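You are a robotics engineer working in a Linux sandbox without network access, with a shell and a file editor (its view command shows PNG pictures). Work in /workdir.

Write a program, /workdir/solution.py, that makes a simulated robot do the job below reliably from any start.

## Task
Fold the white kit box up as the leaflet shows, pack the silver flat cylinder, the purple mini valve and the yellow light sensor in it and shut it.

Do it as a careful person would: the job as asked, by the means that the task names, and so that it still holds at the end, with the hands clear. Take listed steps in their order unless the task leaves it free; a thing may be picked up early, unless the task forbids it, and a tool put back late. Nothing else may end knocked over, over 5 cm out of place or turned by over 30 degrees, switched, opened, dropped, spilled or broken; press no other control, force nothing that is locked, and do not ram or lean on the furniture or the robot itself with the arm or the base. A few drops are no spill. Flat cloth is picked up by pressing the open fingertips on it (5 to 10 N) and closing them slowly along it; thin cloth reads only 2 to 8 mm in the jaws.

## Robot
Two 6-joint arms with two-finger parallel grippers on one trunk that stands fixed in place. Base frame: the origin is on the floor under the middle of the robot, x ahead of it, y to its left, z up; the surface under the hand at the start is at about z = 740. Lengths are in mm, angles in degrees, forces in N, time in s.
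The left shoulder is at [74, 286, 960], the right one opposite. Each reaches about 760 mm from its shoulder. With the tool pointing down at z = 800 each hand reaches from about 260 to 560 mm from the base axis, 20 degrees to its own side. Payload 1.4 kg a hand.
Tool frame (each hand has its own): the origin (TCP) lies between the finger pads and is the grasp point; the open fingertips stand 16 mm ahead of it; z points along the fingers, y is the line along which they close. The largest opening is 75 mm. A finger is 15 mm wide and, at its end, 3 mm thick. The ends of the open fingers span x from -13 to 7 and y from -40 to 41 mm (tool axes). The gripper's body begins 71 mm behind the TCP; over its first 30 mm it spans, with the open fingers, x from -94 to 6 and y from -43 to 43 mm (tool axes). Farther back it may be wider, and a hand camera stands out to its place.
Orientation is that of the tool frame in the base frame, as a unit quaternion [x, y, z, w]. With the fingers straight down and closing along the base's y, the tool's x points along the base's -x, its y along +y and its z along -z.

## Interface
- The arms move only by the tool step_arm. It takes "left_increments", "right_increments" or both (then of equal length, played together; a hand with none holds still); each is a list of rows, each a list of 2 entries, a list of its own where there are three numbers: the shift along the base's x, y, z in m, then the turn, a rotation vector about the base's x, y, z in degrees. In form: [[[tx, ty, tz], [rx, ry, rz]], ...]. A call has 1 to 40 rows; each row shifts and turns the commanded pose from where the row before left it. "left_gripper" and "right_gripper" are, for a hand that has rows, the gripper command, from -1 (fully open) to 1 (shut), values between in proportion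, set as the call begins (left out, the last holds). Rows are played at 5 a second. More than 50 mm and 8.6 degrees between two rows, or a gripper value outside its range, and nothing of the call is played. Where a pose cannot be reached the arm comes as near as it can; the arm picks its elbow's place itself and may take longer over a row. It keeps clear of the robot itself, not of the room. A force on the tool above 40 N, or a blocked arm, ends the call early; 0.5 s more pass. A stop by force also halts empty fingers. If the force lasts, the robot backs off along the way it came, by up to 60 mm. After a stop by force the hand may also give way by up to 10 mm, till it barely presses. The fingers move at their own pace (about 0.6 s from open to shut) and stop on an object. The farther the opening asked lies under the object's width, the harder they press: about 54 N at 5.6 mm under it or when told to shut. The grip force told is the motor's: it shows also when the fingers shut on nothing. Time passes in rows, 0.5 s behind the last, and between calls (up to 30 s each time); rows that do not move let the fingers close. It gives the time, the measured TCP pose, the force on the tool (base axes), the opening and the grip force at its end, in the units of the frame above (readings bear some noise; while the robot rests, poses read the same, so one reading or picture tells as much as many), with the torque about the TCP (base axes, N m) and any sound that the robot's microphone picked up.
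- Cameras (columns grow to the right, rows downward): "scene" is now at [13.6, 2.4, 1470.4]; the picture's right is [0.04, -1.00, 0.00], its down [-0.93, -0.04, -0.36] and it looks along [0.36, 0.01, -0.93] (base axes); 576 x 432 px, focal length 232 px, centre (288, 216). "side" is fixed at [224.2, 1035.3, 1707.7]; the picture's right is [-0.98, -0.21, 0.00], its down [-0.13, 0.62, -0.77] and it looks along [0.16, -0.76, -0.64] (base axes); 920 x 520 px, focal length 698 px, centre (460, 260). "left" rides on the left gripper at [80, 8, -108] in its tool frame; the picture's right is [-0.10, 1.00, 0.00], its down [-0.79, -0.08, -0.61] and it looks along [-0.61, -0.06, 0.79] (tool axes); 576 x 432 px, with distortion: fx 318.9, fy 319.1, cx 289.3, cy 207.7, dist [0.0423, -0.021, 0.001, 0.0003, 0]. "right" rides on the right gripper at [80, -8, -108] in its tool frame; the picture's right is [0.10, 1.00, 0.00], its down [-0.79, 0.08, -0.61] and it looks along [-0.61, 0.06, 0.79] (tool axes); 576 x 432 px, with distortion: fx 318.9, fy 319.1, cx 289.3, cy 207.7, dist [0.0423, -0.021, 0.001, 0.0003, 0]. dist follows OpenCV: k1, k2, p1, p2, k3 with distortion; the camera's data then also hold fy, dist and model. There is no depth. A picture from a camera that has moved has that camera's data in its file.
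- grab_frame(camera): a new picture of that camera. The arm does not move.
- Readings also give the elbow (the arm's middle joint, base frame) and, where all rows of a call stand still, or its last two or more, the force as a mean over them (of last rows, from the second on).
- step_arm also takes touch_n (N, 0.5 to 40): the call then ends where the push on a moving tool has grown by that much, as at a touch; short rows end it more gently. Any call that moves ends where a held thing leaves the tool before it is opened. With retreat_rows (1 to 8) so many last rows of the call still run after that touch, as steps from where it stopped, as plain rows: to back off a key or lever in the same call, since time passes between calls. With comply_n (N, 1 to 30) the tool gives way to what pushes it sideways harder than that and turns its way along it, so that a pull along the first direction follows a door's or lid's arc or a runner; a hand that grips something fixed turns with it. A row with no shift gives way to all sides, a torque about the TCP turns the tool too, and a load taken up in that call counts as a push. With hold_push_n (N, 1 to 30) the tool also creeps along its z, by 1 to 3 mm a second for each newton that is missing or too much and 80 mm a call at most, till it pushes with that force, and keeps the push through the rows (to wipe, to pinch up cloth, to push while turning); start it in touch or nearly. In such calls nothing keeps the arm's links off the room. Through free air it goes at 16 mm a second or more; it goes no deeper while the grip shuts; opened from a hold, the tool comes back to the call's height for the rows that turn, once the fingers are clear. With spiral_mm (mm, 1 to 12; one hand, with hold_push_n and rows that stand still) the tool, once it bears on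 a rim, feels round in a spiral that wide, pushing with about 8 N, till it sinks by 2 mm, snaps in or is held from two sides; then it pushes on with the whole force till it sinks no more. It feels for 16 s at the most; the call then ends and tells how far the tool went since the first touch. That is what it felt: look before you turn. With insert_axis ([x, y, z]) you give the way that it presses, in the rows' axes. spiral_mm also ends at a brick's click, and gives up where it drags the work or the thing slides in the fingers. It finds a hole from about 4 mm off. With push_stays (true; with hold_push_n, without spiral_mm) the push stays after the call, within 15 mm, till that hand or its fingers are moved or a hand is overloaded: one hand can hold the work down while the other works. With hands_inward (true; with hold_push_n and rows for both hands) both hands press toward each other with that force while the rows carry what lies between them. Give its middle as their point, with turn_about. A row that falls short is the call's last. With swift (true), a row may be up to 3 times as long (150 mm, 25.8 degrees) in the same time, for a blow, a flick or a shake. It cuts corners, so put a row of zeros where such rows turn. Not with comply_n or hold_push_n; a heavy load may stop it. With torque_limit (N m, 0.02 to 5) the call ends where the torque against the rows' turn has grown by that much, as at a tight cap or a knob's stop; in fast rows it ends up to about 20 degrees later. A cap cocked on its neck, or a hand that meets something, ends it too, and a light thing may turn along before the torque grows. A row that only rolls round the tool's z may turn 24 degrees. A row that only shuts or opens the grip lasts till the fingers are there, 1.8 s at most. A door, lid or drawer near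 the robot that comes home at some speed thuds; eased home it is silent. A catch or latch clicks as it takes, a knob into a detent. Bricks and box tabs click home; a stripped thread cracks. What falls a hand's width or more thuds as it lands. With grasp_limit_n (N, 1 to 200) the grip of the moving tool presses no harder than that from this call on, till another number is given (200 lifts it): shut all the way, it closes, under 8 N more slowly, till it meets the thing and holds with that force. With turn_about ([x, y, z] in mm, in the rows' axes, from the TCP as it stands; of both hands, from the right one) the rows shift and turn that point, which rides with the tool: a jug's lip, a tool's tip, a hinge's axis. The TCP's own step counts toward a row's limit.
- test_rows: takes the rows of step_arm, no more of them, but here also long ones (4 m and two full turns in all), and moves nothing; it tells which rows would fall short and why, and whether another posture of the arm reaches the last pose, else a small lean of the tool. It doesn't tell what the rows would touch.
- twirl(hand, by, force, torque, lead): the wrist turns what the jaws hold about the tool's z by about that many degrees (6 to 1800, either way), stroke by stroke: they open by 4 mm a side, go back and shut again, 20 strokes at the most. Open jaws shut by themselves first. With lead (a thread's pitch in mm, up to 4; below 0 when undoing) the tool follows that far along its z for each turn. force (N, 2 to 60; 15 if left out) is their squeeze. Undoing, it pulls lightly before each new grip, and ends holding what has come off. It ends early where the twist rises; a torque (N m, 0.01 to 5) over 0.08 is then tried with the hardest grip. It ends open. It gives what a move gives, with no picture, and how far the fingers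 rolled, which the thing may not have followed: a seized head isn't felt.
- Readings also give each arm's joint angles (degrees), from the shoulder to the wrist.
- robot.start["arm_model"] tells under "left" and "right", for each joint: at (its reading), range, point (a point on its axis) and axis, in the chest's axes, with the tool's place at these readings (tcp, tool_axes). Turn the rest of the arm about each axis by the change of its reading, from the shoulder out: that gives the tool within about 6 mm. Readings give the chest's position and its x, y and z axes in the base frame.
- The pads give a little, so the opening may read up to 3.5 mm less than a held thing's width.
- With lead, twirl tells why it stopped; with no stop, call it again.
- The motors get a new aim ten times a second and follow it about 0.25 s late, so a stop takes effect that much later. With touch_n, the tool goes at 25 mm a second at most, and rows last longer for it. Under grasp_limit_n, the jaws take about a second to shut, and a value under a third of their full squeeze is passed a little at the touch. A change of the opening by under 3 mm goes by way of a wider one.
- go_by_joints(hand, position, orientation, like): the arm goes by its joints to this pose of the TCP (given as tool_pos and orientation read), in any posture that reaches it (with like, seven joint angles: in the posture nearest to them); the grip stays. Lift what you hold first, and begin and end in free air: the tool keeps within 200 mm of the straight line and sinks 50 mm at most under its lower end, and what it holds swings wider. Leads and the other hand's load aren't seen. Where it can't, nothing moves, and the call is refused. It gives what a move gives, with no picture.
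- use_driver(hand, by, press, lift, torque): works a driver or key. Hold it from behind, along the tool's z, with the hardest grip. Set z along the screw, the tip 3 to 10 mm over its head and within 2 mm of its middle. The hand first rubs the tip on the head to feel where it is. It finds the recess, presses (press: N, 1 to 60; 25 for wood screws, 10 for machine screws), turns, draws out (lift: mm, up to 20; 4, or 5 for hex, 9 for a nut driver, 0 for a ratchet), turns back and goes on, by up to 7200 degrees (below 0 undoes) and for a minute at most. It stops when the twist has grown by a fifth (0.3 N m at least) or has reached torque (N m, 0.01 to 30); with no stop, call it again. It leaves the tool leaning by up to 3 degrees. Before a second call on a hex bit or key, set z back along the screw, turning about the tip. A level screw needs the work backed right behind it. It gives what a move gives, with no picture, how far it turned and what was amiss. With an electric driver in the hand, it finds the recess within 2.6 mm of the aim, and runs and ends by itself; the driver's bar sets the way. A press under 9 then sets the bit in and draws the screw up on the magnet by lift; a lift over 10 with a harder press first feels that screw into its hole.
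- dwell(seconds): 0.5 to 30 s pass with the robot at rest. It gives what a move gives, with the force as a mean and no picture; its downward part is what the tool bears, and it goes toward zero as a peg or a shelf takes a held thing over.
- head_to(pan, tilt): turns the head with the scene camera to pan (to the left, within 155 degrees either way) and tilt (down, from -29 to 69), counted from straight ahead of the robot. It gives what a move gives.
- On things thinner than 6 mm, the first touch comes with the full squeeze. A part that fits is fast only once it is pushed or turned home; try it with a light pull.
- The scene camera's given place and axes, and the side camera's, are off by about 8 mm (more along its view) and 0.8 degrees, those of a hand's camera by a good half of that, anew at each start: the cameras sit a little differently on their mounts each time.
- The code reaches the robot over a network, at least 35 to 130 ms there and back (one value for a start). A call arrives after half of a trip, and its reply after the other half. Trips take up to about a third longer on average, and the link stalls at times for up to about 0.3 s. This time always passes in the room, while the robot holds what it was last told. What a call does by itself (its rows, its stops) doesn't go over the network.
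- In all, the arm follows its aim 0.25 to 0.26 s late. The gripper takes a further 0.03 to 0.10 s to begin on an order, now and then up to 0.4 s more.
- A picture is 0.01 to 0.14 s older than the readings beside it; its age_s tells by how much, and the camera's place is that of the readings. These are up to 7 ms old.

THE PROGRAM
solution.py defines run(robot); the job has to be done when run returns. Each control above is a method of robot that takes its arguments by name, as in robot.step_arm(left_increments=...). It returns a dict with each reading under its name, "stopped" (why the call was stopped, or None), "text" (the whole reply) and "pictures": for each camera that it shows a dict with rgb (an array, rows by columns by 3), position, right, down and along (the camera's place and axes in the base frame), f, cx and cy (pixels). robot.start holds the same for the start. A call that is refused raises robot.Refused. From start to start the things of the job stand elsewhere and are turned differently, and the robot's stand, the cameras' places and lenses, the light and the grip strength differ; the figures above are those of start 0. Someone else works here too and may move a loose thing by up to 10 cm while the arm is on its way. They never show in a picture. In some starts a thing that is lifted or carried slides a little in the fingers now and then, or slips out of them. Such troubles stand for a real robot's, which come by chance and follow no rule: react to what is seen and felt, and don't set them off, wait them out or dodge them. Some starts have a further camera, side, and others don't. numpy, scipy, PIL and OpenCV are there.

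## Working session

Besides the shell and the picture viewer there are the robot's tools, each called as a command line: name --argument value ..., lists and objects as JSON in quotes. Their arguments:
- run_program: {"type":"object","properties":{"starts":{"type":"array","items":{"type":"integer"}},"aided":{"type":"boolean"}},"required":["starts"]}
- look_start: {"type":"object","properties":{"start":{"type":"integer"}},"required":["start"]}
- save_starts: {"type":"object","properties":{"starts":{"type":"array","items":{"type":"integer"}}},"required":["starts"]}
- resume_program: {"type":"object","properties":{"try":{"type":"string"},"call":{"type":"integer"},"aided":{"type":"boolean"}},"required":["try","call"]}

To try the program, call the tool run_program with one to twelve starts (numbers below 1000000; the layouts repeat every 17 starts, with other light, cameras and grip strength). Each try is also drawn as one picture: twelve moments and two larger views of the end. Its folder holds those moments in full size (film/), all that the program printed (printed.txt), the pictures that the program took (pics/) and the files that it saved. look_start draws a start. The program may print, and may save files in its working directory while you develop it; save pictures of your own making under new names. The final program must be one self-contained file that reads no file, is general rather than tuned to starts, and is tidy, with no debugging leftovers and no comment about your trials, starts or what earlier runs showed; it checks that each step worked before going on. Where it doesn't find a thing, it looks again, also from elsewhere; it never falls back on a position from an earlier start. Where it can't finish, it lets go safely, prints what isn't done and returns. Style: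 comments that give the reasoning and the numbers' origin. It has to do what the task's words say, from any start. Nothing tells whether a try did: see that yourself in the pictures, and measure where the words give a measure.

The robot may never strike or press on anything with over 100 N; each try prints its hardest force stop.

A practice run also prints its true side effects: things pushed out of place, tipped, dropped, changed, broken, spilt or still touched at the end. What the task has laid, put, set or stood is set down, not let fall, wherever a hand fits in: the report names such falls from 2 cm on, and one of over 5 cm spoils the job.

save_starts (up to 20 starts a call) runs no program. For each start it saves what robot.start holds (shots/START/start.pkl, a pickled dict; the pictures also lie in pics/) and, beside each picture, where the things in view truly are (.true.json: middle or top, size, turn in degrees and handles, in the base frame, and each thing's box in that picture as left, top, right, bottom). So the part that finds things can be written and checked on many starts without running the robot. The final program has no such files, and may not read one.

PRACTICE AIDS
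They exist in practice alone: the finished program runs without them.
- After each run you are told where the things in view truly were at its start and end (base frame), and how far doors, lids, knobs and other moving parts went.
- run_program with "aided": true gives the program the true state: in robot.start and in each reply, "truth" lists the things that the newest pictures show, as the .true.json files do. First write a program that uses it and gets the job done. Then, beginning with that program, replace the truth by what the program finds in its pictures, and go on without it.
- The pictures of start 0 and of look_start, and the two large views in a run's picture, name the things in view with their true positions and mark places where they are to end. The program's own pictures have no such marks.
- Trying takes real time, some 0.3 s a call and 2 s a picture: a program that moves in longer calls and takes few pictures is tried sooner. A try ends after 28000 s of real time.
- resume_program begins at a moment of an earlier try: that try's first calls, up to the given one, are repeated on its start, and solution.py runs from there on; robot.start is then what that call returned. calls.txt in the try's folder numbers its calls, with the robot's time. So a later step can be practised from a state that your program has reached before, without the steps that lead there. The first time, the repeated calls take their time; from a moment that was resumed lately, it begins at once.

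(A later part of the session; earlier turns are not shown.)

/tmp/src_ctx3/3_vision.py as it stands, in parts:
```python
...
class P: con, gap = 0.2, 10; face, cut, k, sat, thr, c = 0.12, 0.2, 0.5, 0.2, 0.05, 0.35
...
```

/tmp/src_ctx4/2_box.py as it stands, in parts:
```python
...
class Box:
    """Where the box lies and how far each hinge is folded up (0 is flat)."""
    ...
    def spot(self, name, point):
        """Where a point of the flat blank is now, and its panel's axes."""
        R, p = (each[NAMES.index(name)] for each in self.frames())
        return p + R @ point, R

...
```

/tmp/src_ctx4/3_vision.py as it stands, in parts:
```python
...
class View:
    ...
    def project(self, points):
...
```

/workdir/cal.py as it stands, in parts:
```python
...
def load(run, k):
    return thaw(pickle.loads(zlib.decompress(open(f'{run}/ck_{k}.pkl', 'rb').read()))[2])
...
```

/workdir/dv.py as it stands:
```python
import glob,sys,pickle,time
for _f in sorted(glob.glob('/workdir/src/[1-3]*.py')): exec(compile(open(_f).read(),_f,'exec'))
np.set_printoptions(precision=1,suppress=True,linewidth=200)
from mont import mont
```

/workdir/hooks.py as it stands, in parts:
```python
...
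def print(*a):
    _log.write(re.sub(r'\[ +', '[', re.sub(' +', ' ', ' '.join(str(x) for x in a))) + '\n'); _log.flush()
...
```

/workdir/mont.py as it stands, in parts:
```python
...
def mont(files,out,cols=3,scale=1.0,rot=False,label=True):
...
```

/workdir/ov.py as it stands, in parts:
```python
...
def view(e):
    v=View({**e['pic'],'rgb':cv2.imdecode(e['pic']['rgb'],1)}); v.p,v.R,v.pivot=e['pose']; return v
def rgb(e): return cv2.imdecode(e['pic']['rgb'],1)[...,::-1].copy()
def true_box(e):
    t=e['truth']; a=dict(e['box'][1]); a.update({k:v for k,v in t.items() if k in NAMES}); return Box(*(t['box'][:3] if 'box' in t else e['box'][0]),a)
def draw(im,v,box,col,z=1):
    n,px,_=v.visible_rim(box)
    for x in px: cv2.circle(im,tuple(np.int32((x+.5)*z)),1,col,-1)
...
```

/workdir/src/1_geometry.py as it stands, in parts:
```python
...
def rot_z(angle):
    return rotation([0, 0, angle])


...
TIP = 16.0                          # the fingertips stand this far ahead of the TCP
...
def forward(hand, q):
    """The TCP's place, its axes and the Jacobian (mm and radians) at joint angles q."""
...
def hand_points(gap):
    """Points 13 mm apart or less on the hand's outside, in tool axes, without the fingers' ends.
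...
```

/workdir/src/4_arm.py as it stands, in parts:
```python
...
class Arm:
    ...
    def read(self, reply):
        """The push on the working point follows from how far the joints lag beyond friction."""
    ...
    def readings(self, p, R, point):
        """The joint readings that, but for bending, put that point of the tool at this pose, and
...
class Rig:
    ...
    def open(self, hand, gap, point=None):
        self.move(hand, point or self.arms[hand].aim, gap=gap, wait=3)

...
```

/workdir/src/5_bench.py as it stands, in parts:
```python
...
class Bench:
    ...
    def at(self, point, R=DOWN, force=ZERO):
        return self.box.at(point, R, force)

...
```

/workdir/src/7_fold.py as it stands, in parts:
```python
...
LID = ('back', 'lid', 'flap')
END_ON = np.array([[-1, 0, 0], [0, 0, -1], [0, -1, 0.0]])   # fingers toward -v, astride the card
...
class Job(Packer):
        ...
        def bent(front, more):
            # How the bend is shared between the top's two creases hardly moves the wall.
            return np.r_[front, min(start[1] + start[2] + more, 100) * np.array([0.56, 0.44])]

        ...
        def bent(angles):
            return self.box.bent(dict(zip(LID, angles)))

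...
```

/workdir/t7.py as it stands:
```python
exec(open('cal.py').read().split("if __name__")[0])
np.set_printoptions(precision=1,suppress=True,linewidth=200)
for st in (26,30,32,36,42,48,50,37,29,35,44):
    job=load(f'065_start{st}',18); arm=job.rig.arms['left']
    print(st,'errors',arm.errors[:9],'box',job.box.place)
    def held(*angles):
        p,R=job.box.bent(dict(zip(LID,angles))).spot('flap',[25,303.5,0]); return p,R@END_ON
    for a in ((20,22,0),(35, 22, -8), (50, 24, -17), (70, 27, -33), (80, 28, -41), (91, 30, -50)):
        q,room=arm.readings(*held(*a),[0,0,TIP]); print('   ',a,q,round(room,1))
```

```bash
cd /workdir && export OMP_NUM_THREADS=1 && sed -i "s#f'065_start#f'runs/065_start#" t7.py && python3 t7.py
```

```text
26 errors [ -0.5   0.   -0.1  -4.5  -1.1   4.9 -18.2   2.4   1.3] box [ 407.1 -102.4   15.8]
    (20, 22, 0) [  2.2  17.8 122.6  26.5  46.   20.3] 44.0
    (35, 22, -8) [ 10.7  15.2 112.   37.1  54.9  28.1] 50.9
    (50, 24, -17) [20.4 20.2 94.8 49.5 64.6 35.8] 38.5
    (70, 27, -33) [30.5 35.2 66.6 64.1 73.  44.1] 23.9
    (80, 28, -41) [34.4 46.6 47.2 73.4 76.1 47.2] 14.6
    (91, 30, -50) None -99.0
30 errors [-0.   0.   0.1  0.1  0.4 -0.1 -0.2  0.6 -0.7] box [ 405.5 -102.4   15.6]
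    (20, 22, 0) [  1.4  14.1 126.8  21.6  44.3  24.7] 42.3
    (35, 22, -8) [ 10.5  11.3 116.3  32.   53.4  33.1] 51.4
    (50, 24, -17) [20.7 16.1 99.5 43.8 63.3 41.4] 44.2
    (70, 27, -33) [31.1 30.6 73.1 57.1 71.8 49.9] 30.9
    (80, 28, -41) [35.  40.8 56.6 64.8 74.9 53.1] 23.2
    (91, 30, -50) None -99.0
32 errors [ -0.2  -0.1   0.2  -2.6   0.6  -1.  -10.3  -1.4   1.1] box [ 407.4 -102.1   16. ]
    (20, 22, 0) [  1.2  16.3 124.4  24.7  44.1  25.5] 42.1
    (35, 22, -8) [ 10.   13.5 114.   35.   53.1  33.6] 51.1
    (50, 24, -17) [20.  18.3 97.1 47.  62.9 41.7] 41.0
    (70, 27, -33) [30.3 32.8 70.1 60.8 71.3 50.2] 27.2
    (80, 28, -41) [34.2 43.4 52.5 69.2 74.4 53.4] 18.8
    (91, 30, -50) None -99.0
36 errors [  0.3  -0.1  -0.1  -2.7   0.7  -0.  -11.4  -0.4   0.3] box [ 405.4 -101.1   15.5]
    (20, 22, 0) [  0.6  16.7 123.9  25.7  43.8  23.8] 41.8
    (35, 22, -8) [  9.4  13.9 113.6  35.9  52.7  32. ] 50.7
    (50, 24, -17) [19.4 18.6 96.8 47.7 62.6 40.2] 40.3
    (70, 27, -33) [29.8 33.  69.9 61.4 71.  48.7] 26.6
    (80, 28, -41) [33.7 43.6 52.3 69.7 74.1 52. ] 18.3
    (91, 30, -50) None -99.0
42 errors [-0.2 -0.2  0.3 -1.7 -1.1  3.  -4.7  1.   0. ] box [ 402.9 -103.4   16. ]
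    (20, 22, 0) [  1.9  14.2 127.   22.5  46.   22.6] 44.0
    (35, 22, -8) [ 10.9  11.4 116.4  33.1  55.1  30.8] 53.1
    (50, 24, -17) [21.  16.4 99.4 45.2 65.  38.9] 42.8
    (70, 27, -33) [31.3 31.1 72.7 58.8 73.4 47.4] 29.2
    (80, 28, -41) [35.2 41.4 55.9 66.7 76.4 50.5] 21.3
    (91, 30, -50) None -99.0
48 errors [  0.3   0.4  -0.6  -2.7   1.1  -1.4 -12.2  -1.    1.1] box [ 405.4 -102.    15.1]
    (20, 22, 0) [  0.6  17.  123.4  26.1  43.3  24.6] 41.3
    (35, 22, -8) [  9.3  14.2 113.3  36.1  52.2  32.8] 50.2
    (50, 24, -17) [19.3 18.8 96.6 47.9 62.  41. ] 40.1
    (70, 27, -33) [29.7 33.1 69.7 61.6 70.5 49.6] 26.4
    (80, 28, -41) [33.6 43.8 51.9 70.  73.6 52.9] 18.0
    (91, 30, -50) None -99.0
50 errors [-0.2  0.1 -0.2  1.7  0.2  0.5  4.7  0.7 -2. ] box [ 409.6 -101.9   15.8]
    (20, 22, 0) [  1.5  13.5 127.4  20.2  44.6  24.2] 42.6
    (35, 22, -8) [ 10.6  10.7 116.9  30.5  53.7  32.7] 51.7
    (50, 24, -17) [ 20.8  15.7 100.   42.3  63.6  41. ] 45.7
    (70, 27, -33) [31.3 30.2 73.7 55.6 72.  49.5] 32.4
    (80, 28, -41) [35.2 40.3 57.2 63.3 75.1 52.7] 24.7
    (91, 30, -50) None -99.0
37 errors [ 0.1  0.1 -0.1 -1.4 -1.   0.8 -3.4 -0.2  0. ] box [ 404.8 -101.1   15.7]
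    (20, 22, 0) [  0.9  14.6 126.3  23.5  45.6  23.3] 43.6
    (35, 22, -8) [  9.9  11.7 116.   33.7  54.7  31.7] 52.7
    (50, 24, -17) [20.1 16.5 99.3 45.5 64.6 40. ] 42.5
    (70, 27, -33) [30.6 30.8 73.1 58.7 73.  48.7] 29.3
    (80, 28, -41) [34.5 40.9 56.5 66.4 76.2 51.9] 21.6
    (91, 30, -50) None -99.0
29 errors [-0.3 -0.1  0.4  3.2 -0.3  0.  13.8 -0.7 -3.1] box [ 404.3 -101.9   16. ]
    (20, 22, 0) [  1.5  10.5 130.5  18.2  45.   24.7] 43.0
    (35, 22, -8) [ 11.    7.6 120.   28.4  54.3  33.6] 52.3
    (50, 24, -17) [ 21.6  12.6 103.3  39.8  64.3  42.3] 48.2
    (70, 27, -33) [32.3 26.9 78.  52.3 72.8 51.1] 35.7
    (80, 28, -41) [36.2 36.6 62.9 59.2 75.9 54.3] 28.8
    (91, 30, -50) [40.1 53.2 35.6 72.4 79.3 57.3] 15.6
35 errors [ 0.  -0.   0.3  1.9  0.6  0.1  6.6  1.4 -1.2] box [ 405.3 -103.3   16.2]
    (20, 22, 0) [  1.8  11.9 129.4  18.4  44.4  25.9] 42.4
    (35, 22, -8) [ 11.1   9.1 118.7  29.   53.6  34.4] 51.6
    (50, 24, -17) [ 21.4  14.2 101.7  41.   63.5  42.6] 47.0
    (70, 27, -33) [31.8 28.9 75.5 54.2 71.9 51.1] 33.8
    (80, 28, -41) [35.7 38.9 59.5 61.6 75.  54.3] 26.4
    (91, 30, -50) [39.5 58.4 26.2 78.  78.3 57.3] 6.2
44 errors [ 0.7  0.1 -0.3  3.7  2.5  0.2 14.  -1.6 -4.4] box [ 404.3 -102.2   16. ]
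    (20, 22, 0) [  0.4  10.  131.1  18.1  42.3  24.4] 40.3
    (35, 22, -8) [ 10.    7.2 120.6  28.3  51.5  33.4] 49.5
    (50, 24, -17) [ 20.6  12.2 103.9  39.7  61.6  42.1] 48.3
    (70, 27, -33) [31.3 26.6 78.5 52.1 70.1 50.8] 35.9
    (80, 28, -41) [35.2 36.3 63.5 59.  73.2 54.1] 29.0
    (91, 30, -50) [39.1 52.9 36.2 72.1 76.5 57.1] 15.9
```

```bash
cd /workdir && export OMP_NUM_THREADS=1 && cat > t7.py <<'EOF'
exec(open('cal.py').read().split("if __name__")[0])
np.set_printoptions(precision=0,suppress=True,linewidth=200)
J=[load(f'runs/065_start{st}',18) for st in (26,30,32,36,42,48,50,37,29,35,44)]
for u in (25,10,0,-15):
  for askew in (0,10,18,-10):
   for flap in (-50,-56):
    rooms=[];plate=[];under_r=[]
    for job in J:
        arm=job.rig.arms['left']
        def held(*angles,short=0):
            p,R=job.box.bent(dict(zip(LID,angles))).spot('flap',[u,303.5+short,0]); return p,R@rot_z(askew)@END_ON
        q,room=arm.readings(*held(91,30,flap),[0,0,TIP]); rooms.append(room)
        m=[]
        for a,short in (((20,22,0),0),((20,22,0),60),((42,16,-18),60),((35,22,-8),0)):
            q,room=arm.readings(*held(*a,short=short),[0,0,TIP]); p,R,_=forward('left',q); P=hand_points(40)@R.T+p
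            m.append((room,np.hypot(np.maximum(P[:,0]-160,0),np.maximum(abs(P[:,2]-841)-25,0)).min()))
        plate.append(np.min(m,0))
    print(u,askew,flap,np.array(rooms),np.min(plate,0))
EOF
python3 t7.py; grep -n "303.5\|323.5" /tmp/src_ctx4/7_fold.py
```

```text
25 0 -50 [-99. -99. -99. -99. -99. -99. -99. -99.  16.   6.  16.] [38. 91.]
25 0 -56 [13. 24. 19. 18. 22. 18. 26. 22. 30. 28. 31.] [38. 91.]
25 10 -50 [13. 23. 18. 18. 20. 18. 24. 21. 29. 26. 29.] [33. 74.]
25 10 -56 [28. 36. 32. 32. 34. 32. 37. 34. 41. 39. 41.] [33. 74.]
25 18 -50 [24. 32. 28. 28. 29. 28. 33. 30. 36. 34. 36.] [25. 61.]
25 18 -56 [37. 44. 40. 40. 42. 40. 45. 42. 48. 46. 48.] [25. 61.]
25 -10 -50 [-99. -99. -99. -99. -99. -99. -99. -99. -99. -99. -99.] [ 27. 109.]
25 -10 -56 [-99. -99. -99. -99. -99. -99. -99. -99.  15.   5.  16.] [ 27. 109.]
10 0 -50 [-99.  11.  -2. -99.   8. -99.  13.   9.  19.  15.  20.] [38. 82.]
10 0 -56 [18. 27. 22. 22. 25. 22. 28. 25. 33. 30. 33.] [38. 82.]
10 10 -50 [16. 25. 21. 20. 23. 20. 26. 24. 30. 28. 31.] [29. 64.]
10 10 -56 [30. 38. 34. 34. 36. 34. 39. 36. 42. 40. 42.] [29. 64.]
10 18 -50 [26. 33. 29. 29. 31. 29. 34. 31. 37. 35. 37.] [22. 50.]
10 18 -56 [38. 44. 41. 41. 42. 41. 46. 43. 48. 47. 49.] [22. 50.]
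10 -10 -50 [-99. -99. -99. -99. -99. -99. -99. -99. -99. -99. -99.] [29. 99.]
10 -10 -56 [-99.  11. -99. -99.   9. -99.  12.   9.  20.  16.  20.] [29. 99.]
0 0 -50 [-99.  14.   8.   7.  12.   7.  16.  12.  21.  18.  22.] [38. 76.]
0 0 -56 [20. 29. 24. 24. 27. 24. 30. 27. 34. 32. 34.] [38. 76.]
0 10 -50 [18. 26. 22. 22. 24. 22. 28. 25. 31. 29. 32.] [27. 58.]
0 10 -56 [32. 38. 35. 35. 37. 35. 40. 37. 43. 41. 43.] [27. 58.]
0 18 -50 [27. 33. 30. 30. 31. 30. 35. 32. 38. 35. 38.] [20. 44.]
0 18 -56 [39. 45. 42. 42. 43. 42. 46. 44. 49. 47. 49.] [20. 44.]
0 -10 -50 [-99. -99. -99. -99. -99. -99. -99. -99.   1. -99.   1.] [30. 93.]
0 -10 -56 [-99.  15.   8.   7.  13.   6.  16.  13.  23.  19.  23.] [30. 93.]
-15 0 -50 [ 6. 17. 12. 12. 15. 12. 19. 16. 24. 21. 24.] [34. 69.]
-15 0 -56 [23. 31. 27. 26. 29. 26. 32. 29. 36. 34. 36.] [34. 69.]
-15 10 -50 [20. 28. 24. 24. 26. 24. 29. 26. 33. 30. 33.] [24. 51.]
-15 10 -56 [33. 40. 36. 36. 38. 36. 41. 38. 44. 42. 44.] [24. 51.]
-15 18 -50 [28. 34. 31. 31. 32. 31. 36. 33. 38. 36. 38.] [17. 37.]
-15 18 -56 [40. 46. 43. 42. 44. 43. 47. 44. 49. 48. 50.] [17. 37.]
-15 -10 -50 [-99. -99. -99. -99. -99. -99. -99. -99.  11.   5.  11.] [32. 84.]
-15 -10 -56 [ 7. 19. 13. 13. 17. 12. 20. 17. 26. 23. 26.] [32. 84.]
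350:        return self.box.spot('flap', [0, 323.5, 0])[0][2] > TABLE + 11
374:        offset = np.clip(self.where('left') - [30, 323.5, 0], -6, 6) * [1, 1, 0]
394:            p = bent(angles).spot('flap', [25, 323.5, -1.5])[0] + 17 * slant[:, 2]
399:            p, R = bent(angles).spot('flap', [25, 303.5 + short, 0])
463:            p, R = self.box.bent({'flap': flap, 'back': back}).spot('flap', [-10, 303.5 + short, 0])
```

```bash
cd /workdir && for s in 29 35 44 37; do echo == $s; awk -v a=18 -v b=18 '/^STEP/{on=($2>=a && $2<=b)} on' runs/065_start$s/log.txt | cut -c1-200 | tail -22; done
```

```text
== 29
 356 raise_lid/take_front_wall:1894 r[-11 -77 26] e[-1 1 0] F[0 0 1] g30 
 357 raise_lid/take_front_wall:1894 r[-13 -77 21] e[-3 1 -5] F[0 0 0] g9 box=(409,-99,16,2) top=81
 358 raise_lid:1895 r[-13 -91 21] e[-3 -6 -5] F[0 1 1] g9 box=(412,-107,16,19,'tilt',12)
 359 raise_lid:1896 l[24 305 14] e[-1 0 1] F[0 -1 -1] g75 box=(412,-106,16,19,'tilt',12) lid=-2
 360 raise_lid:1898 r[-14 -78 22] e[-4 0 -4] F[0 0 4] g9 box=(408,-100,16,2) lid=3
 361 raise_lid/leave_front_wall:1899 r[-14 -77 22] e[-4 1 -4] F[1 0 4] g30 
 362 raise_lid/leave_front_wall:1899 r[-13 -77 82] e[-3 1 -3] F[0 0 2] g30 
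 363 LOOK right d [-0.4 -0.6 0.3] err [-4.7 -2.2 0.3] 86/129 
 364 raise_lid/pin_for_lid:1900 r[-12 -76 87] e[-2 1 -3] F[0 0 2] g30 
 365 raise_lid/pin_for_lid:1900 r[-1 -16 87] e[-1 -1 -3] F[0 0 2] g0 
 366 raise_lid/pin_for_lid:1900 r[-1 -16 12] e[-1 -1 -2] F[0 0 1] g0 box=(408,-101,16,2)
 367 raise_lid/pin_for_lid:1900 r[-2 -15 12] e[-2 0 -2] F[0 0 3] g0 box=(408,-101,17,2)
 368 raise_lid/pin_for_lid:1900 r[0 -15 14] e[0 0 0] F[0 0 2] g0 
 369 raise_lid/pin_for_lid:1900 r[1 -15 5] e[1 0 2] F[0 0 -22] g0 box=(408,-101,17,1)
 370 raise_lid:1902 l[25 261 130] e[0 5 -3] F[0 -2 -1] g40 box=(408,-101,16,1) flap=2 lid=24
 371 raise_lid:1904 l[24 258 131] e[-1 2 -4] F[0 0 1] g2 box=(408,-101,17,1)
 372 raise_lid:1909 l[28 7 202] e[3 -1 1] F[0 -4 0] g2 flap=-50 back=91 lid=31
 374 raise_lid:1913 l[24 215 176] e[-1 1 0] F[0 1 2] g2 flap=-17 lid=14
 375 raise_lid:1915 l[25 214 178] e[0 0 1] F[0 1 1] g30 flap=-20
 376 raise_lid:1916 l[23 261 213] e[-2 0 -2] F[0 1 2] g30 back=43
 377 LOOK scene d [4. 0.6 0.3] err [-0.7 -0.6 -0.4] back=42(43) flap=-20(-20) lid=15(None) 306/462 
DONE 18 raise_lid
== 35
 386 raise_lid:1896 l[19 305 11] e[-6 0 -2] F[0 0 -1] g75 
 387 raise_lid:1898 r[-11 -80 26] e[-1 -2 0] F[0 0 1] g9 box=(412,-105,16,2) lid=3
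 388 raise_lid/leave_front_wall:1899 r[-11 -78 26] e[-1 0 0] F[0 0 1] g30 box=(412,-105,16,1)
 389 raise_lid/leave_front_wall:1899 r[-12 -79 82] e[-2 -1 -3] F[0 0 1] g30 box=(412,-106,16,2)
 390 LOOK right d [3.1 0.3 -0.1] err [-3.6 3.5 -0.1] 47/84 
 391 raise_lid/pin_for_lid:1900 r[-15 -77 87] e[-2 0 -3] F[0 0 1] g30 
 392 raise_lid/pin_for_lid:1900 r[-3 -14 87] e[-3 1 -3] F[0 -1 3] g0 
 393 raise_lid/pin_for_lid:1900 r[-2 -14 12] e[-2 1 -2] F[0 0 2] g0 
 394 raise_lid/pin_for_lid:1900 r[-3 -14 11] e[-3 1 -3] F[0 0 3] g0 box=(412,-106,16,1)
 395 raise_lid/pin_for_lid:1900 r[-2 -14 12] e[-2 1 -2] F[0 -1 5] g0 box=(412,-106,16,2)
 396 raise_lid/pin_for_lid:1900 r[-2 -14 12] e[-2 1 -2] F[0 -2 8] g0 
 397 raise_lid/pin_for_lid:1900 r[1 -14 6] e[1 1 3] F[0 0 -21] g0 box=(412,-106,16,1)
 398 raise_lid:1902 l[27 262 130] e[2 6 -3] F[0 -3 -1] g40 flap=2 lid=20
 399 raise_lid:1904 l[23 257 129] e[-2 1 -5] F[0 0 0] g2 lid=18
 400 raise_lid:1909 l[27 0 201] e[2 -9 0] F[-1 0 0] g2 flap=-53 back=90 lid=32
 401 raise_lid:1911 l[30 0 207] e[5 -9 6] F[-1 -2 -3] g2 
 402 raise_lid:1911 l[29 5 204] e[4 -4 4] F[-2 -3 -4] g2 flap=-50 lid=29
 404 raise_lid:1913 l[23 215 174] e[-2 1 -3] F[0 1 2] g2 flap=-15 lid=12
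 405 raise_lid:1915 l[24 217 176] e[-1 2 -1] F[0 -1 1] g30 flap=-20
 406 raise_lid:1916 l[25 260 215] e[0 0 -1] F[0 1 1] g30 back=44
 407 LOOK scene d [2.6 -1.1 0.5] err [-0.9 2.5 0.4] back=44(44) flap=-19(-20) lid=12(None) 335/455 
DONE 18 raise_lid
== 44
 337 raise_lid/take_front_wall:1894 r[-10 -79 26] e[0 -1 0] F[0 0 -1] g30 
 338 raise_lid/take_front_wall:1894 r[-12 -79 24] e[-2 -1 -2] F[0 0 0] g9 box=(406,-102,17,1)
 339 raise_lid:1895 r[-11 -90 24] e[-1 -6 -2] F[0 1 0] g9 box=(411,-108,16,19,'tilt',12) lid=-2
 340 raise_lid:1896 l[24 306 17] e[-1 1 4] F[1 -1 -1] g75 
 341 raise_lid:1898 r[-11 -80 25] e[-1 -2 -1] F[0 0 2] g9 box=(408,-104,16,2) lid=3
 342 raise_lid/leave_front_wall:1899 r[-11 -80 25] e[-1 -2 -1] F[0 0 1] g30 
 343 raise_lid/leave_front_wall:1899 r[-13 -79 83] e[-3 -1 -2] F[0 0 2] g30 
 344 LOOK right d [2.3 -0.3 -0.4] err [-2.2 1. -0.4] 45/87 
 345 raise_lid/pin_for_lid:1900 r[-14 -77 88] e[-2 0 -2] F[1 0 3] g30 
 346 raise_lid/pin_for_lid:1900 r[0 -15 90] e[0 0 0] F[0 0 2] g0 
 347 raise_lid/pin_for_lid:1900 r[-1 -15 13] e[-1 0 -1] F[0 0 1] g0 
 348 raise_lid/pin_for_lid:1900 r[-2 -15 5] e[-2 0 2] F[0 0 -21] g0 box=(408,-104,16,1)
 349 raise_lid:1902 l[26 260 133] e[1 5 -1] F[0 -2 -1] g40 flap=2 lid=21
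 350 raise_lid:1904 l[23 260 133] e[-2 4 -2] F[1 -2 -1] g2 
 351 raise_lid:1909 l[29 7 205] e[4 -1 5] F[0 -5 -2] g2 flap=-50 back=91 lid=30
 352 raise_lid:1911 l[30 1 201] e[5 -8 1] F[-1 -2 0] g2 flap=-54 lid=33
 353 raise_lid:1911 l[29 3 203] e[4 -6 2] F[-2 -3 -3] g2 flap=-52
 355 raise_lid:1913 l[23 216 178] e[-2 2 1] F[1 0 2] g2 flap=-16 lid=14 back=43
 356 raise_lid:1915 l[24 215 180] e[-1 1 3] F[1 0 1] g30 flap=-21
 357 raise_lid:1916 l[24 262 216] e[-1 1 1] F[1 -1 1] g30 
 358 LOOK scene d [2.1 -1.4 0.8] err [-0.2 -0.4 0.4] back=43(43) flap=-20(-21) lid=14(None) 296/456 
DONE 18 raise_lid
== 37
 384 raise_lid/take_front_wall:1894 r[-9 -79 25] e[1 -1 -1] F[0 1 -1] g30 
 385 raise_lid/take_front_wall:1894 r[-10 -79 24] e[0 -1 -2] F[0 1 -5] g9 box=(408,-94,16,1)
 386 raise_lid:1895 r[-11 -86 24] e[-1 -1 -3] F[0 0 3] g9 box=(409,-97,16,18,'tilt',12) lid=2
 387 raise_lid:1896 l[25 314 13] e[0 9 0] F[0 -5 -5] g74 box=(412,-107,16,17,'tilt',11) lid=4
 388 raise_lid:1898 r[-12 -77 25] e[-2 1 -1] F[0 0 3] g9 box=(405,-94,16,2) lid=7
 389 raise_lid/leave_front_wall:1899 r[-12 -78 25] e[-2 0 -1] F[0 0 3] g30 box=(405,-94,16,1)
 390 raise_lid/leave_front_wall:1899 r[-11 -77 83] e[-1 1 -2] F[0 0 0] g30 
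 391 LOOK right d [-3.2 1.9 0.4] err [-3.3 -3.6 -0.2] 46/87 
 392 raise_lid/pin_for_lid:1900 r[-10 -80 88] e[-2 1 -2] F[0 0 0] g30 
 393 raise_lid/pin_for_lid:1900 r[1 -17 88] e[1 -2 -2] F[0 1 0] g0 
 394 raise_lid/pin_for_lid:1900 r[0 -18 12] e[0 -3 -2] F[0 1 0] g0 
 395 raise_lid/pin_for_lid:1900 r[-1 -17 14] e[-1 -2 0] F[0 1 0] g0 
 396 raise_lid/pin_for_lid:1900 r[-1 -16 14] e[-1 -1 0] F[1 1 0] g0 
 397 raise_lid/pin_for_lid:1900 r[-2 -15 3] e[-2 0 0] F[-1 0 -21] g0 
 398 raise_lid:1902 l[28 259 132] e[3 4 -1] F[0 -2 -1] g40 box=(405,-94,17,1) lid=23
 399 raise_lid:1904 l[27 260 131] e[2 4 -4] F[0 -2 -1] g2 
 400 raise_lid:1909 l[28 11 204] e[3 2 4] F[-1 -3 0] g2 flap=-49 back=91 lid=29
 402 raise_lid:1913 l[26 217 177] e[1 3 0] F[0 -1 0] g2 flap=-16 lid=13
 403 raise_lid:1915 l[25 216 176] e[0 2 -1] F[1 0 2] g30 flap=-20
 404 raise_lid:1916 l[25 262 214] e[0 1 -1] F[0 0 1] g30 back=43
 405 LOOK scene d [2.2 -1.2 0.3] err [-1.2 -4.7 -0.9] back=43(43) flap=-19(-20) lid=12(None) 309/392 
DONE 18 raise_lid
```

```bash
cd /workdir && export OMP_NUM_THREADS=1 && cat ov.py t6.py | head -70; cat src/3_vision.py
```

```text
"""ov.py RUN n... : pictures with the fitted (green) and true (red) outlines; env RAW=1 for none, Z=zoom"""
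from dv import *
import os
def load(run): return {e['n']:e for e in pickle.load(open(glob.glob(f'/workdir/runs/{run}*/log.pkl')[0],'rb'))}
def view(e):
    v=View({**e['pic'],'rgb':cv2.imdecode(e['pic']['rgb'],1)}); v.p,v.R,v.pivot=e['pose']; return v
def rgb(e): return cv2.imdecode(e['pic']['rgb'],1)[...,::-1].copy()
def true_box(e):
    t=e['truth']; a=dict(e['box'][1]); a.update({k:v for k,v in t.items() if k in NAMES}); return Box(*(t['box'][:3] if 'box' in t else e['box'][0]),a)
def draw(im,v,box,col,z=1):
    n,px,_=v.visible_rim(box)
    for x in px: cv2.circle(im,tuple(np.int32((x+.5)*z)),1,col,-1)
if __name__=='__main__':
    L=load(sys.argv[1]); ims=[]
    for n in map(int,sys.argv[2:]):
        e=L[n]; v=view(e); im=rgb(e); z=float(os.environ.get('Z',1)); im=cv2.resize(im,None,fx=z,fy=z,interpolation=cv2.INTER_CUBIC)
        if 'result' in e and not os.environ.get('RAW'): draw(im,v,Box(*e['result'][0],e['result'][1]),(0,200,0),z)
        if e['cam']=='scene' and z>1: c=v.project(Box(*e['box'][0]).at([0,60,40])[0])*z; im=cv2.getRectSubPix(im,(576,432),tuple(map(float,c)))
        ims.append(im)
    mont(ims,'v/a.png',min(len(ims),int(os.environ.get('C',3))))
from ov import *
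exec(open('/workdir/src/4_arm.py').read()); exec(open('/workdir/src/5_bench.py').read())
L=load('062_start9')
def go(n,g,base):
    e=L[n]; v=view(e); b=Bench.__new__(Bench); b.box=Box(*e['box'][0],{**e['box'][1],**base}); b.scene=lambda:v
    class R: picture=staticmethod(lambda cam:v)
    b.rig=R; fits=[]; real=View.fit
    def fit(*a,**k): fits.append(real(v,*a,**k)); return fits[-1]
    v.fit=fit; t=time.time(); b.look(e['cam'],g); T=e['truth']
    print(n,e['cam'],(b.box.place-T['box'][:3]),{k:T.get(k) for k in g},'edge',b.box.local(b.box.spot('flap',[0,323.5,0])[0])[1:],'%.1fs'%(time.time()-t))
    for f in sorted(fits,key=lambda f:-f.support)[:4]: print('      ',[round(f.box.angle[k]) for k in g],len(f.hits),len(f.sought),round(f.support),f.box.place-T['box'][:3])
for n in (379,390,392,402): go(n,{'back':0,'lid':(0,4,8,13),'flap':0},{})
go(413,{'back':(0,20,30,40),'lid':(10,24),'flap':-17},{})
go(424,{'back':(0,20,30,40),'lid':(10,24),'flap':-17},{})
go(435,{'back':26,'lid':(24,12),'flap':-17,'wing+':range(0,100,22)},{})
go(449,{'back':26,'lid':(24,12),'flap':-17,'wing-':range(0,100,22)},{})
go(464,{'back':(15,25,35),'lid':(24,12),'flap':(52,)},{})
go(464,{'back':(15,25,35),'lid':(24,12),'flap':(52,20,-17)},{})
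# ---------------------------------------------------------------------------------------------
# Pictures
# ---------------------------------------------------------------------------------------------

# name: (colour class, length, width and height of the part's body, without rod or plug)
PARTS = {'purple mini valve': ('purple', (70, 25, 18)),
         'yellow light sensor': ('yellow', (50, 32, 18)),
         'silver flat cylinder': ('metal', (50, 36, 19))}


def block(xs, ys, zs):
    return np.array(list(product(xs, ys, zs)), float)


class View:
    """One picture with its camera."""

    def __init__(self, picture):
        self.p = np.array(picture['position'], float)
        u, _, vt = np.linalg.svd(np.transpose([picture[k] for k in ('right', 'down', 'along')]))
        self.R = u @ vt
        self.pivot = self.p         # the point about which the camera's axes are uncertain
        self.focal = np.array([picture['f'], picture.get('fy', picture['f'])], float)
        self.centre = np.array([picture['cx'], picture['cy']], float)
        self.distortion = np.array(picture.get('dist', np.zeros(5)), float)
        rgb = cv2.GaussianBlur(np.float32(picture['rgb']), (0, 0), 0.7)
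        self.light = rgb.max(2)
        # Blue less some red is high on the card and low on wood and on the card's brown cuts.
        self.white = (rgb[..., 2] - rgb[..., 0] / 2) / (cv2.blur(self.light, (11, 11)) + 20)
        # The grippers and the robot's plate are broad black patches; a cut edge is a thin one.
        black = np.uint8(self.light < 0.36 * np.percentile(self.light, 95))
        broad = cv2.morphologyEx(black, cv2.MORPH_OPEN, np.ones((9, 9), np.uint8))
        self.hidden = cv2.dilate(broad, np.ones((7, 7), np.uint8)) > 0
        self.colour = self.classify(np.log(rgb + 4))

    @staticmethod
    def classify(log_rgb):
        """Colour classes, from log ratios to the table's wood, which takes out light and cast.

        Against the wood, blue over green reads +0.27 on card and metal, +0.7 on the valve and
        -1.0 on the sensor; the card is 0.24 brighter.
        """
        red, green, blue = np.moveaxis(log_rgb, 2, 0)
        red, blue = red - green, blue - green
        wood = (abs(red - 0.15) < 0.12) & (abs(blue + 0.36) < 0.17) & (green > 4.2)
        if wood.sum() > 500:
            red, green, blue = (each - np.median(each[wood]) for each in (red, green, blue))
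        else:
            red, green, blue = red - 0.13, green - 5.1, blue + 0.32
        purple = (blue > 0.48) & (red > -0.08)
        neutral = (blue > 0.13) & ~purple
        return {'wood': (abs(blue + 0.03) < 0.16) & (abs(red) < 0.15) & (green > -0.8),
                'yellow': blue < -0.45, 'purple': purple,
                'card': neutral & (green > -0.2), 'grey': neutral & (green <= -0.2),
                'black': green < -0.8}

    def project(self, points):
        X = (points - self.p) @ self.R
        depth = np.maximum(X[..., 2], 1e-3)
        x, y = X[..., 0] / depth, X[..., 1] / depth
        r = np.minimum(x * x + y * y, 2.5)
        k1, k2, p1, p2, k3 = self.distortion
        radial = 1 + r * (k1 + r * (k2 + r * k3))
        return self.centre + self.focal * np.stack(
            [x * radial + 2 * p1 * x * y + p2 * (r + 2 * x * x),
             y * radial + p1 * (r + 2 * y * y) + 2 * p2 * x * y], -1)

    def on_table(self, image, xs, ys):
        """The image as it falls on the table top: rows are xs, columns ys."""
        x, y = np.meshgrid(xs, ys, indexing='ij')
        pixels = np.float32(np.clip(self.project(np.dstack([x, y, 0 * x + TABLE])), -9, 9999))
        return cv2.remap(np.float32(image), pixels[..., 0], pixels[..., 1], cv2.INTER_LINEAR)

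    def search(self, score, solids, centre, reach, yaws, step, ring, allowed=None):
        """Slide a thing's silhouette over the table. Returns the best (x, y, yaw) and its worth.

        solids are sets of points whose hulls make up the thing, about its foot's middle. The
        worth is the score inside the silhouette, less that in a ring round it, per area.
        """
        shadows = []
        for yaw in yaws:
            rays = [solid @ rot_z(yaw).T + [*centre, TABLE] - self.p for solid in solids]
            shadows.append([(self.p + ray * (TABLE - self.p[2]) / ray[:, 2:])[:, :2] - centre
                            for ray in rays])
        ring = int(np.ceil(ring / step))
        half = int(max(abs(s).max() for each in shadows for s in each) / step) + ring + 1
        span = int(reach / step)
        line = step * np.arange(-span - half, span + half + 1)
        field = self.on_table(score, centre[0] + line, centre[1] + line)
        x, y = np.meshgrid(centre[0] + line[half:-half], centre[1] + line[half:-half], indexing='ij')
        barred = 0 if allowed is None else 9 * ~allowed(x, y)
        best = (-np.inf, None)
        for yaw, shadow in zip(yaws, shadows):
            mask = np.zeros((2 * half + 1,) * 2, np.float32)
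            for points in shadow:
                corners = np.int32(np.round(16 * (points[:, ::-1] / step + half)))
                cv2.fillConvexPoly(mask, cv2.convexHull(corners), 1, shift=4)
            template = 2 * mask - cv2.dilate(mask, np.ones((2 * ring + 1,) * 2, np.uint8))
            worth = cv2.matchTemplate(field, template, cv2.TM_CCORR) / mask.sum() - barred
            k = np.unravel_index(worth.argmax(), worth.shape)
            if worth[k] > best[0]:
                best = (worth[k], np.array([x[k], y[k], yaw]))
        return best[1], best[0]

    def find_box(self, angles, centre, reach, yaws):
        """The box, bent as given, from its silhouette on the wood; None if it isn't there."""
        solids = [points - UP * TABLE for points in Box(0, 0, 0, angles).outlines()]
        score = 1.0 * (self.colour['card'] | self.colour['grey']) - self.colour['wood']
        place, worth = self.search(score * ~self.hidden, solids, centre, reach, yaws, 4, 16)
        if worth < 0.6:
            return None
        fit = self.fit(Box(*place, angles), (6, 4, 3), [10, 10, 0.01, 0.01, 0.01, 4], own_pivot=True)
        return Box(*fit.box.place, angles)

    def find_part(self, name, centre, reach, allowed=None, ignore=False):
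        """(x, y, yaw) of a part's body within reach of centre; None if it isn't there."""
        colour, (long, wide, high) = PARTS[name]
        c = self.colour

        def filtered(mask, how, width):
            pixels = int(width * self.focal[0] / length(self.p - [*centre, TABLE])) | 1
            kernel = cv2.getStructuringElement(cv2.MORPH_ELLIPSE, (max(pixels, 3),) * 2)
            return cv2.morphologyEx(np.uint8(mask), how, kernel) > 0

        foreign = np.any([c[k] for k in ('wood', 'yellow', 'purple') if k != colour], 0)
        if colour == 'metal':
            # Metal is as grey as card in the shade, but its black grooves lie under 10 mm apart.
            contrast = cv2.morphologyEx(np.log(self.light + 4), cv2.MORPH_GRADIENT, np.ones((3, 3)))
            own = filtered(contrast > 0.2, cv2.MORPH_CLOSE, 10) & ~foreign
            score = rough_score = 1.3 * own - 0.3 - 0.7 * foreign
            # The cylinder's sides mirror the table, so only its top and its rod are seen.
            solids = [block((-long / 2, long / 2), (-wide / 2, wide / 2), (high - 2, high)),
                      block((long / 2, long / 2 + 18), (-4, 4), (6, 14))]
        else:
            # The valve's black coil and its label count toward its silhouette; the robot doesn't.
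            own = c[colour]
            coil = c['black'] & ~filtered(c['black'], cv2.MORPH_OPEN, 36)
            score = 1.0 * (filtered(own, cv2.MORPH_CLOSE, 16) | coil & (colour == 'purple')) - foreign
            rough_score = score / 5 + 0.8 * own
            solids = [block((-long / 2, long / 2), (-wide / 2, wide / 2), (0, high))]
        heed = np.logical_not(ignore)
        rough, worth = self.search(rough_score * heed, solids, centre, reach,
                                   range(0, 180 * len(solids), 15), 3, 6, allowed)
        # Stripes alone are worth up to 0.75 on the valve's label or among the box's walls.
        if worth < (0.28 if colour != 'metal' else 0.8 if reach > 50 else 0.55):
            return None
        return self.search(score * heed, solids, rough[:2], 18, rough[2] + np.arange(-24, 25, 3), 1, 6)[0]

    def visible_rim(self, box):
        """The rim points at which this camera should see white end: their numbers, their pixels
        and normals that point away from the white."""
        R, p = box.frames()
        points = box.rim(np.arange(len(RIM_AT)))
        rays = (self.p - points) / length(self.p - points)[:, None]
        up = R[RIM_PANEL, :, 2] * RIM_FACE[:, None]
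        out = np.einsum('nij,nj->ni', R[RIM_PANEL], RIM_OUT)
        face = (up * rays).sum(1) > 0.12
        cut = (RIM_BEYOND < 0) & ((out * rays).sum(1) > 0.2)
        # A crease shows as an edge only where the panel beyond it is turned away.
        ends = (RIM_BEYOND < 0) | ((R[RIM_BEYOND, :, 2] * rays).sum(1) * RIM_FACE < 0)
        pixels = self.project(points)
        inside = ((pixels > 3) & (pixels < np.array(self.light.shape[::-1]) - 4)).all(1)
        seen = np.nonzero((face & ends | cut) & inside & ((points - self.p) @ self.R[:, 2] > 40))[0]
        seen = seen[~self.hidden[tuple(np.int32(pixels[seen, ::-1].T + 0.5))]]
        covered, backed = np.zeros((2, len(seen)), bool)
        for i, (normals, offsets) in enumerate(HULLS):
            a, b = (self.p - p[i]) @ R[i], (points[seen] - p[i]) @ R[i]
            share = a[2] / (a[2] - b[:, 2] + 1e-9)
            hit = a[:2] + (b[:, :2] - a[:2]) * share[:, None]
            meets = ((hit @ normals.T - offsets).max(1) < 1) & (RIM_PANEL[seen] != i) & (share > 0)
            covered |= meets & (share < 1)
            backed |= meets & (share > 1) & (RIM_BEYOND[seen] != i)
        # A brown cut stands out against card on either side; a white face against the table.
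        seen = seen[~covered & np.where(backed, cut[seen], face[seen])]
        points, pixels, up, out = points[seen], pixels[seen], up[seen], out[seen]
        along = self.project(points + np.cross(up, out)) - pixels
        normal = np.c_[along[:, 1], -along[:, 0]] / (length(along)[:, None] + 1e-9)
        away = self.project(points + np.where(cut[seen, None], -up, out)) - pixels
        return seen, pixels, normal * np.sign((away * normal).sum(1))[:, None]

    def match(self, box, reach):
        """For each visible rim point, the place within reach pixels where the white ends."""
        numbers, pixels, normals = self.visible_rim(box)
        steps = np.arange(-reach - 1, reach + 1.01, 0.5)
        rays = (pixels[:, None] + steps[None, :, None] * normals[:, None])[..., ::-1].T
        white = map_coordinates(self.white, rays, order=1, cval=np.nan).T
        drop = np.nan_to_num(white[:, :-4] - white[:, 4:])
        drop[map_coordinates(self.hidden, rays, order=0).T[:, 2:-2]] = 0
        steps = steps[2:-2]
        # Among clear edges the nearest is taken rather than the strongest.
        merit = np.minimum(drop, 0.2 + drop / 10) * (1 - 0.3 * (steps / reach)**2)
        k = np.clip(merit.argmax(1), 1, len(steps) - 2)
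        a, b, c = (drop[np.arange(len(k)), k + d] for d in (-1, 0, 1))
        offset = steps[k] + 0.5 * np.clip(0.5 * (a - c) / np.minimum(a - 2 * b + c, -1e-6), -1, 1)
        found = b > 0.05
        return numbers[found], (pixels + offset[:, None] * normals)[found], normals[found], numbers

    def fit(self, box, reaches, doubt, hinges=(), own_pivot=False):
        """Move and bend the box until its rim lies on the picture's edges.

        doubt holds the expected errors of the shift, the turn and each hinge.
        """
        pivot = box.p if own_pivot else self.pivot
        change = np.zeros(6 + len(hinges))
        weight = prior = np.diag(1 / np.square(doubt))
        hits = sought = np.zeros(0, int)
        for reach in reaches:
            numbers, pixels, normals, sought = self.match(box.moved(change, pivot, hinges), reach)
            if len(numbers) < 8:
                break

            def misses(trial):
                shown = self.project(box.moved(trial, pivot, hinges).rim(numbers))
                return ((shown - pixels) * normals).sum(1)

            miss, step = misses(change), np.zeros(len(change))
            slope = np.transpose([(misses(change + d) - miss) * 20 for d in np.eye(len(change)) / 20])
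            for _ in range(6):      # least squares, reweighted against false matches
                trust = 0.25 / (max(0.5, reach / 5)**2 + (miss + slope @ step)**2)
                weight = slope.T @ (trust[:, None] * slope) + prior
                step = -np.linalg.solve(weight, slope.T @ (trust * miss) + prior @ change)
            change = change + step
            hits = numbers[abs(miss + slope @ step) < 1.2]
        return Fit(box.moved(change, pivot, hinges), np.linalg.inv(weight), hits, sought)


class Fit:
    """A box fitted to a picture, with the numbers of the rim points sought and found."""

    def __init__(self, box, covariance, hits, sought):
        self.box, self.covariance, self.hits, self.sought = box, covariance, hits, sought
        self.share = len(hits) / max(len(sought), 1)
        self.support = len(hits) - 0.35 * len(sought)


class Table:
    """What the scene camera shows of the table: its near edge, bare wood and what stands behind."""
    XS, YS = np.arange(120, 1000, 4.0), np.arange(-800, 800, 4.0)

    def __init__(self, view, box):
        wood = view.on_table(view.colour['wood'], self.XS, self.YS) > 0.5
        card = np.zeros(wood.shape, np.uint8)
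        for outline in box.outlines():
            corners = (outline[:, 1::-1] - [self.YS[0], self.XS[0]]) / 4
            cv2.fillConvexPoly(card, cv2.convexHull(np.int32(corners + 0.5)), 1)
        # Whatever is smaller than 90 mm one way is a loose part, and the table goes on under it.
        top = cv2.morphologyEx(np.uint8(wood) | card, cv2.MORPH_OPEN, np.ones((3, 3), np.uint8))
        top = cv2.morphologyEx(top, cv2.MORPH_CLOSE, np.ones((15, 15), np.uint8))
        pieces = label(top)[0]
        self.top = pieces == np.bincount(pieces[card > 0]).argmax()
        first = self.top.argmax(0)
        # The table's front face adds 7 mm of wood. Where the robot's plate hides the near edge,
        # this is the plate's rim, which errs safe.
        self.edge = np.median(self.XS[first[self.top.any(0) & (abs(self.YS) < 420)]]) + 7
        self.top[self.XS < self.edge] = False
        start = np.searchsorted(self.XS, self.edge + 40)
        ends = np.argmin(np.vstack([self.top[start:], np.zeros(len(self.YS), bool)]), 0)
        far = np.where(ends > 10, self.XS[start + ends - 1], 999)
        self.far = minimum_filter1d(median_filter(far, 15), 5)
        self.inland = 4 * cv2.distanceTransform(np.uint8(self.top), cv2.DIST_L2, 5)

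    def inside(self, x, y):
        """How far inside the free table top a place lies."""
        return map_coordinates(self.inland, [(np.atleast_1d(x) - self.XS[0]) / 4,
                                             (np.atleast_1d(y) - self.YS[0]) / 4], order=1)

    def clearance(self, points):
        """How near the points come to the leaflet, which leans back 27 degrees, or to the plate.

        The robot's plate reaches to x = 160 between z = 816 and 866; the robot refuses to bring a
        hand nearer to it than about 20 mm.
        """
        x, y, z = points.T
        leaflet = (np.interp(y, self.YS, self.far) + 0.45 * (z - TABLE) - x).min()
        plate = np.hypot(np.maximum(x - 160, 0), np.maximum(abs(z - 841) - 25, 0))
        return min(leaflet, np.hypot(plate, np.maximum(abs(y) - 435, 0)).min() - 20)
```

```bash
cd /workdir && ./sm 065_start28 5 | cut -c1-400; awk -v a=7 -v b=7 '/^STEP/{on=($2>=a && $2<=b)} on' runs/065_start28/log.txt | cut -c1-200 | head -50
```

```text
== 065_start28
5 slide[9]@120
6 loosen_overhang@120 |128r [1,5,0]side-=0(0) 204/210 |139r side-=19(20) 196/196
7 loosen_side[1]@139 |148r [2,4,0]side-=19(20) 232/232 |163r [1,4,0]side+=0(12) 50/261
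  Beginning the step anew: the box is not where it was.
7 loosen_side[1]@171 |176r [1,5,0]side-=24(19) 135/242 |191r [1,5,0]side+=0(13) 53/268
  Beginning the step anew: the box is not where it was.
7 loosen_side[1]@199 |207r [0,6,0]side-=24(19) 131/242 |220r [1,6,0]side+=0(13) 52/267
  Beginning the step anew: the box is not where it was.
7 loosen_side[1]@228 |236r [0,6,0]side-=24(19) 130/242 |250r [1,6,0]side+=0(13) 51/266
  Beginning the step anew: the box is not where it was.
7 loosen_side[1]@258 |263r [1,6,0]side-=24(19) 132/242 |278r [1,6,0]side+=0(13) 50/263
  Beginning the step anew: the box is not where it was.
  Not done: folding the sides up, and all that comes after it.
  END 285 {'box': (375, -64, -1, 1), 'cylinder': (380, -427, -164, 9), 'valve': (404, 512, 32, 9), 'sensor': (374, 413, 38, 9)}
STEP 7 loosen_side[1] call 139
 140 loosen_side/pin:1563 l[-17 45 85] e[-1 -1 -5] F[0 0 0] g0 
 141 loosen_side/pin:1563 l[110 5 90] e[3 0 0] F[0 0 -1] g0 
 142 loosen_side/pin:1563 l[109 6 15] e[2 1 1] F[1 -1 -2] g0 
 143 loosen_side/pin:1563 l[107 8 11] e[0 3 -3] F[0 -1 -1] g0 
 144 loosen_side/pin:1563 l[114 3 19] e[7 -2 5] F[0 -1 -2] g0 
 145 loosen_side/pin:1563 l[107 7 12] e[0 2 -2] F[-1 0 2] g0 
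 146 loosen_side/pin:1563 l[104 4 5] e[-3 -1 2] F[1 -1 -19] g0 
 147 loosen_side/over_side:1564 r[-151 -22 81] e[-2 -2 -4] F[0 0 2] g56 
 148 LOOK right d [-0.9 1.4 0.2] err [2. 4.5 0.5] side-=19(20) 232/232 
 149 loosen_side:1574 r[-152 -23 20] e[-2 -3 -2] F[0 0 -3] g56 
 150 loosen_side:1575 r[-151 -21 21] e[-1 -1 -1] F[0 0 0] g56 
 151 loosen_side:1575 r[-149 -18 23] e[1 2 1] F[0 0 2] g56 
 152 loosen_side:1575 r[-151 -21 22] e[-1 -1 0] F[0 0 3] g56 
 153 loosen_side:1578 r[-153 -23 0] e[-5 -3 -2] F[0 0 0] g56 side-=17
 154 loosen_side:1579 r[-136 -17 1] e[3 3 -1] F[5 -1 3] g57 
 155 loosen_side:1582 r[-130 -17 20] e[5 0 0] F[5 0 3] g56 box=(373,-63,-1,4,'tilt',2) side+=2 side-=33
 156 loosen_side:1583 r[-64 -17 145] e[18 0 -3] F[2 0 -2] g56 box=(393,-64,-1,57,'tilt',38) side+=37 side-=38 back=11 front=2 wing+=4
 157 loosen_side:1584 r[-132 -18 26] e[2 -1 -2] F[2 -1 1] g56 box=(374,-63,-1,10,'tilt',5) side+=6 side-=22 back=1 wing+=2
 158 loosen_side:1586 r[-123 -131 109] e[-3 -1 -1] F[0 0 5] g56 side-=20
 159 loosen_side/rise:1587 l[108 5 71] e[0 1 -9] F[0 0 0] g0 box=(374,-63,-1,2) side+=12
 160 loosen_side/travel:1588 l[108 4 81] e[0 1 -9] F[0 0 1] g0 
 161 loosen_side/travel:1588 l[1 161 109] e[1 1 -1] F[0 0 0] g0 
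 162 loosen_side/over_side:1589 r[145 -45 76] e[-4 0 -9] F[1 0 -2] g56 
 163 LOOK right d [0. 0. 0.] err [1. 4.5 0.5] side+=0(12) 50/261 
Beginning the step anew: the box is not where it was.
 164 let_go:2140 l[0 160 108] e[0 0 -1] F[0 0 0] g16 
 165 let_go:2142 l[-3 187 154] e[1 0 -2] F[0 0 1] g16 
 166 let_go:2140 r[147 -43 63] e[1 1 -12] F[1 0 2] g72 
 167 let_go:2142 r[148 -43 63] e[2 1 -12] F[0 0 1] g72 
 168 let_go/park:2143 l[-270 630 224] e[2 -2 -6] F[0 0 4] g75 
 169 let_go/park:2143 r[85 -55 144] e[2 4 14] F[-1 -1 4] g72 
 170 let_go/park:2143 r[-260 -522 229] e[1 -2 -1] F[0 0 0] g75 
STEP 7 loosen_side[1] call 171
 172 loosen_side/pin:1563 l[109 5 89] e[2 0 -1] F[0 0 -1] g0 
 173 loosen_side/pin:1563 l[108 6 14] e[1 1 0] F[0 -1 -1] g0 
 174 loosen_side/pin:1563 l[107 3 5] e[0 -2 2] F[0 0 -18] g0 box=(374,-64,-1,10,'tilt',5) side+=6
 175 loosen_side/over_side:1564 r[-149 -21 88] e[0 -1 3] F[0 1 -3] g56 
 176 LOOK right d [-4.1 1.6 -0.5] err [0.6 5.4 0.4] side-=24(19) 135/242 
 177 loosen_side:1574 r[-154 -23 18] e[-4 -3 -4] F[0 0 1] g56 
 178 loosen_side:1575 r[-148 -18 24] e[2 2 2] F[0 0 -2] g56 
 179 loosen_side:1575 r[-152 -25 19] e[-2 -5 -3] F[0 0 2] g56 
 180 loosen_side:1575 r[-148 -19 23] e[2 1 1] F[0 0 0] g56 
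 181 loosen_side:1578 r[-151 -24 0] e[-3 -4 -2] F[0 0 0] g56 box=(374,-64,-1,2) side+=0
 182 loosen_side:1579 r[-132 -14 3] e[7 6 1] F[4 -1 2] g56 side-=25
 183 loosen_side:1582 r[-129 -14 21] e[4 0 1] F[5 0 3] g56 box=(374,-63,-1,7,'tilt',4) side+=4 side-=30
 184 loosen_side:1583 r[-54 -11 145] e[26 3 -4] F[1 0 -1] g56 box=(397,-64,-1,62,'tilt',41) side+=40 side-=33 back=13 wing+=5
 185 loosen_side:1584 r[-130 -16 27] e[3 -1 -1] F[2 0 0] g56 box=(375,-64,-1,13,'tilt',7) side-=22 side+=7 back=1 wing+=2
 186 loosen_side:1586 r[-122 -129 112] e[-2 1 2] F[0 0 4] g56 side-=20
 187 loosen_side/rise:1587 l[111 6 70] e[0 1 -10] F[-1 1 2] g0 box=(374,-64,-1,1) side+=13
```

```bash
cd /workdir && export OMP_NUM_THREADS=1 && python3 - <<'EOF'
from ov import *
L=load('065_start28'); ims=[]
for n in (163,176):
    e=L[n]; v=view(e); im=rgb(e); draw(im,v,true_box(e),(255,0,0)); ims.append(im)
L=load('065_start37')
e=L[557]; v=view(e); z=3
for col in (0,1):
    im=cv2.resize(rgb(e),None,fx=z,fy=z,interpolation=cv2.INTER_CUBIC)
    if col: draw(im,v,Box(*e['result'][0],e['result'][1]),(0,200,0),z)
    c=v.project(Box(*e['box'][0]).at([0,0,40])[0])*z; ims.append(cv2.getRectSubPix(im,(576,432),tuple(map(float,c))))
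print(e['truth'], e['result'][0])
mont(ims,'v/a.png',2)
EOF
```

```text
{'box': (404, -94, 16, 1), 'cylinder': (361, -99, 105, 12), 'valve': (448, -85, -73, 12), 'sensor': (406, -87, 102, 12)} [ 405.6 -102.    15.5]
```

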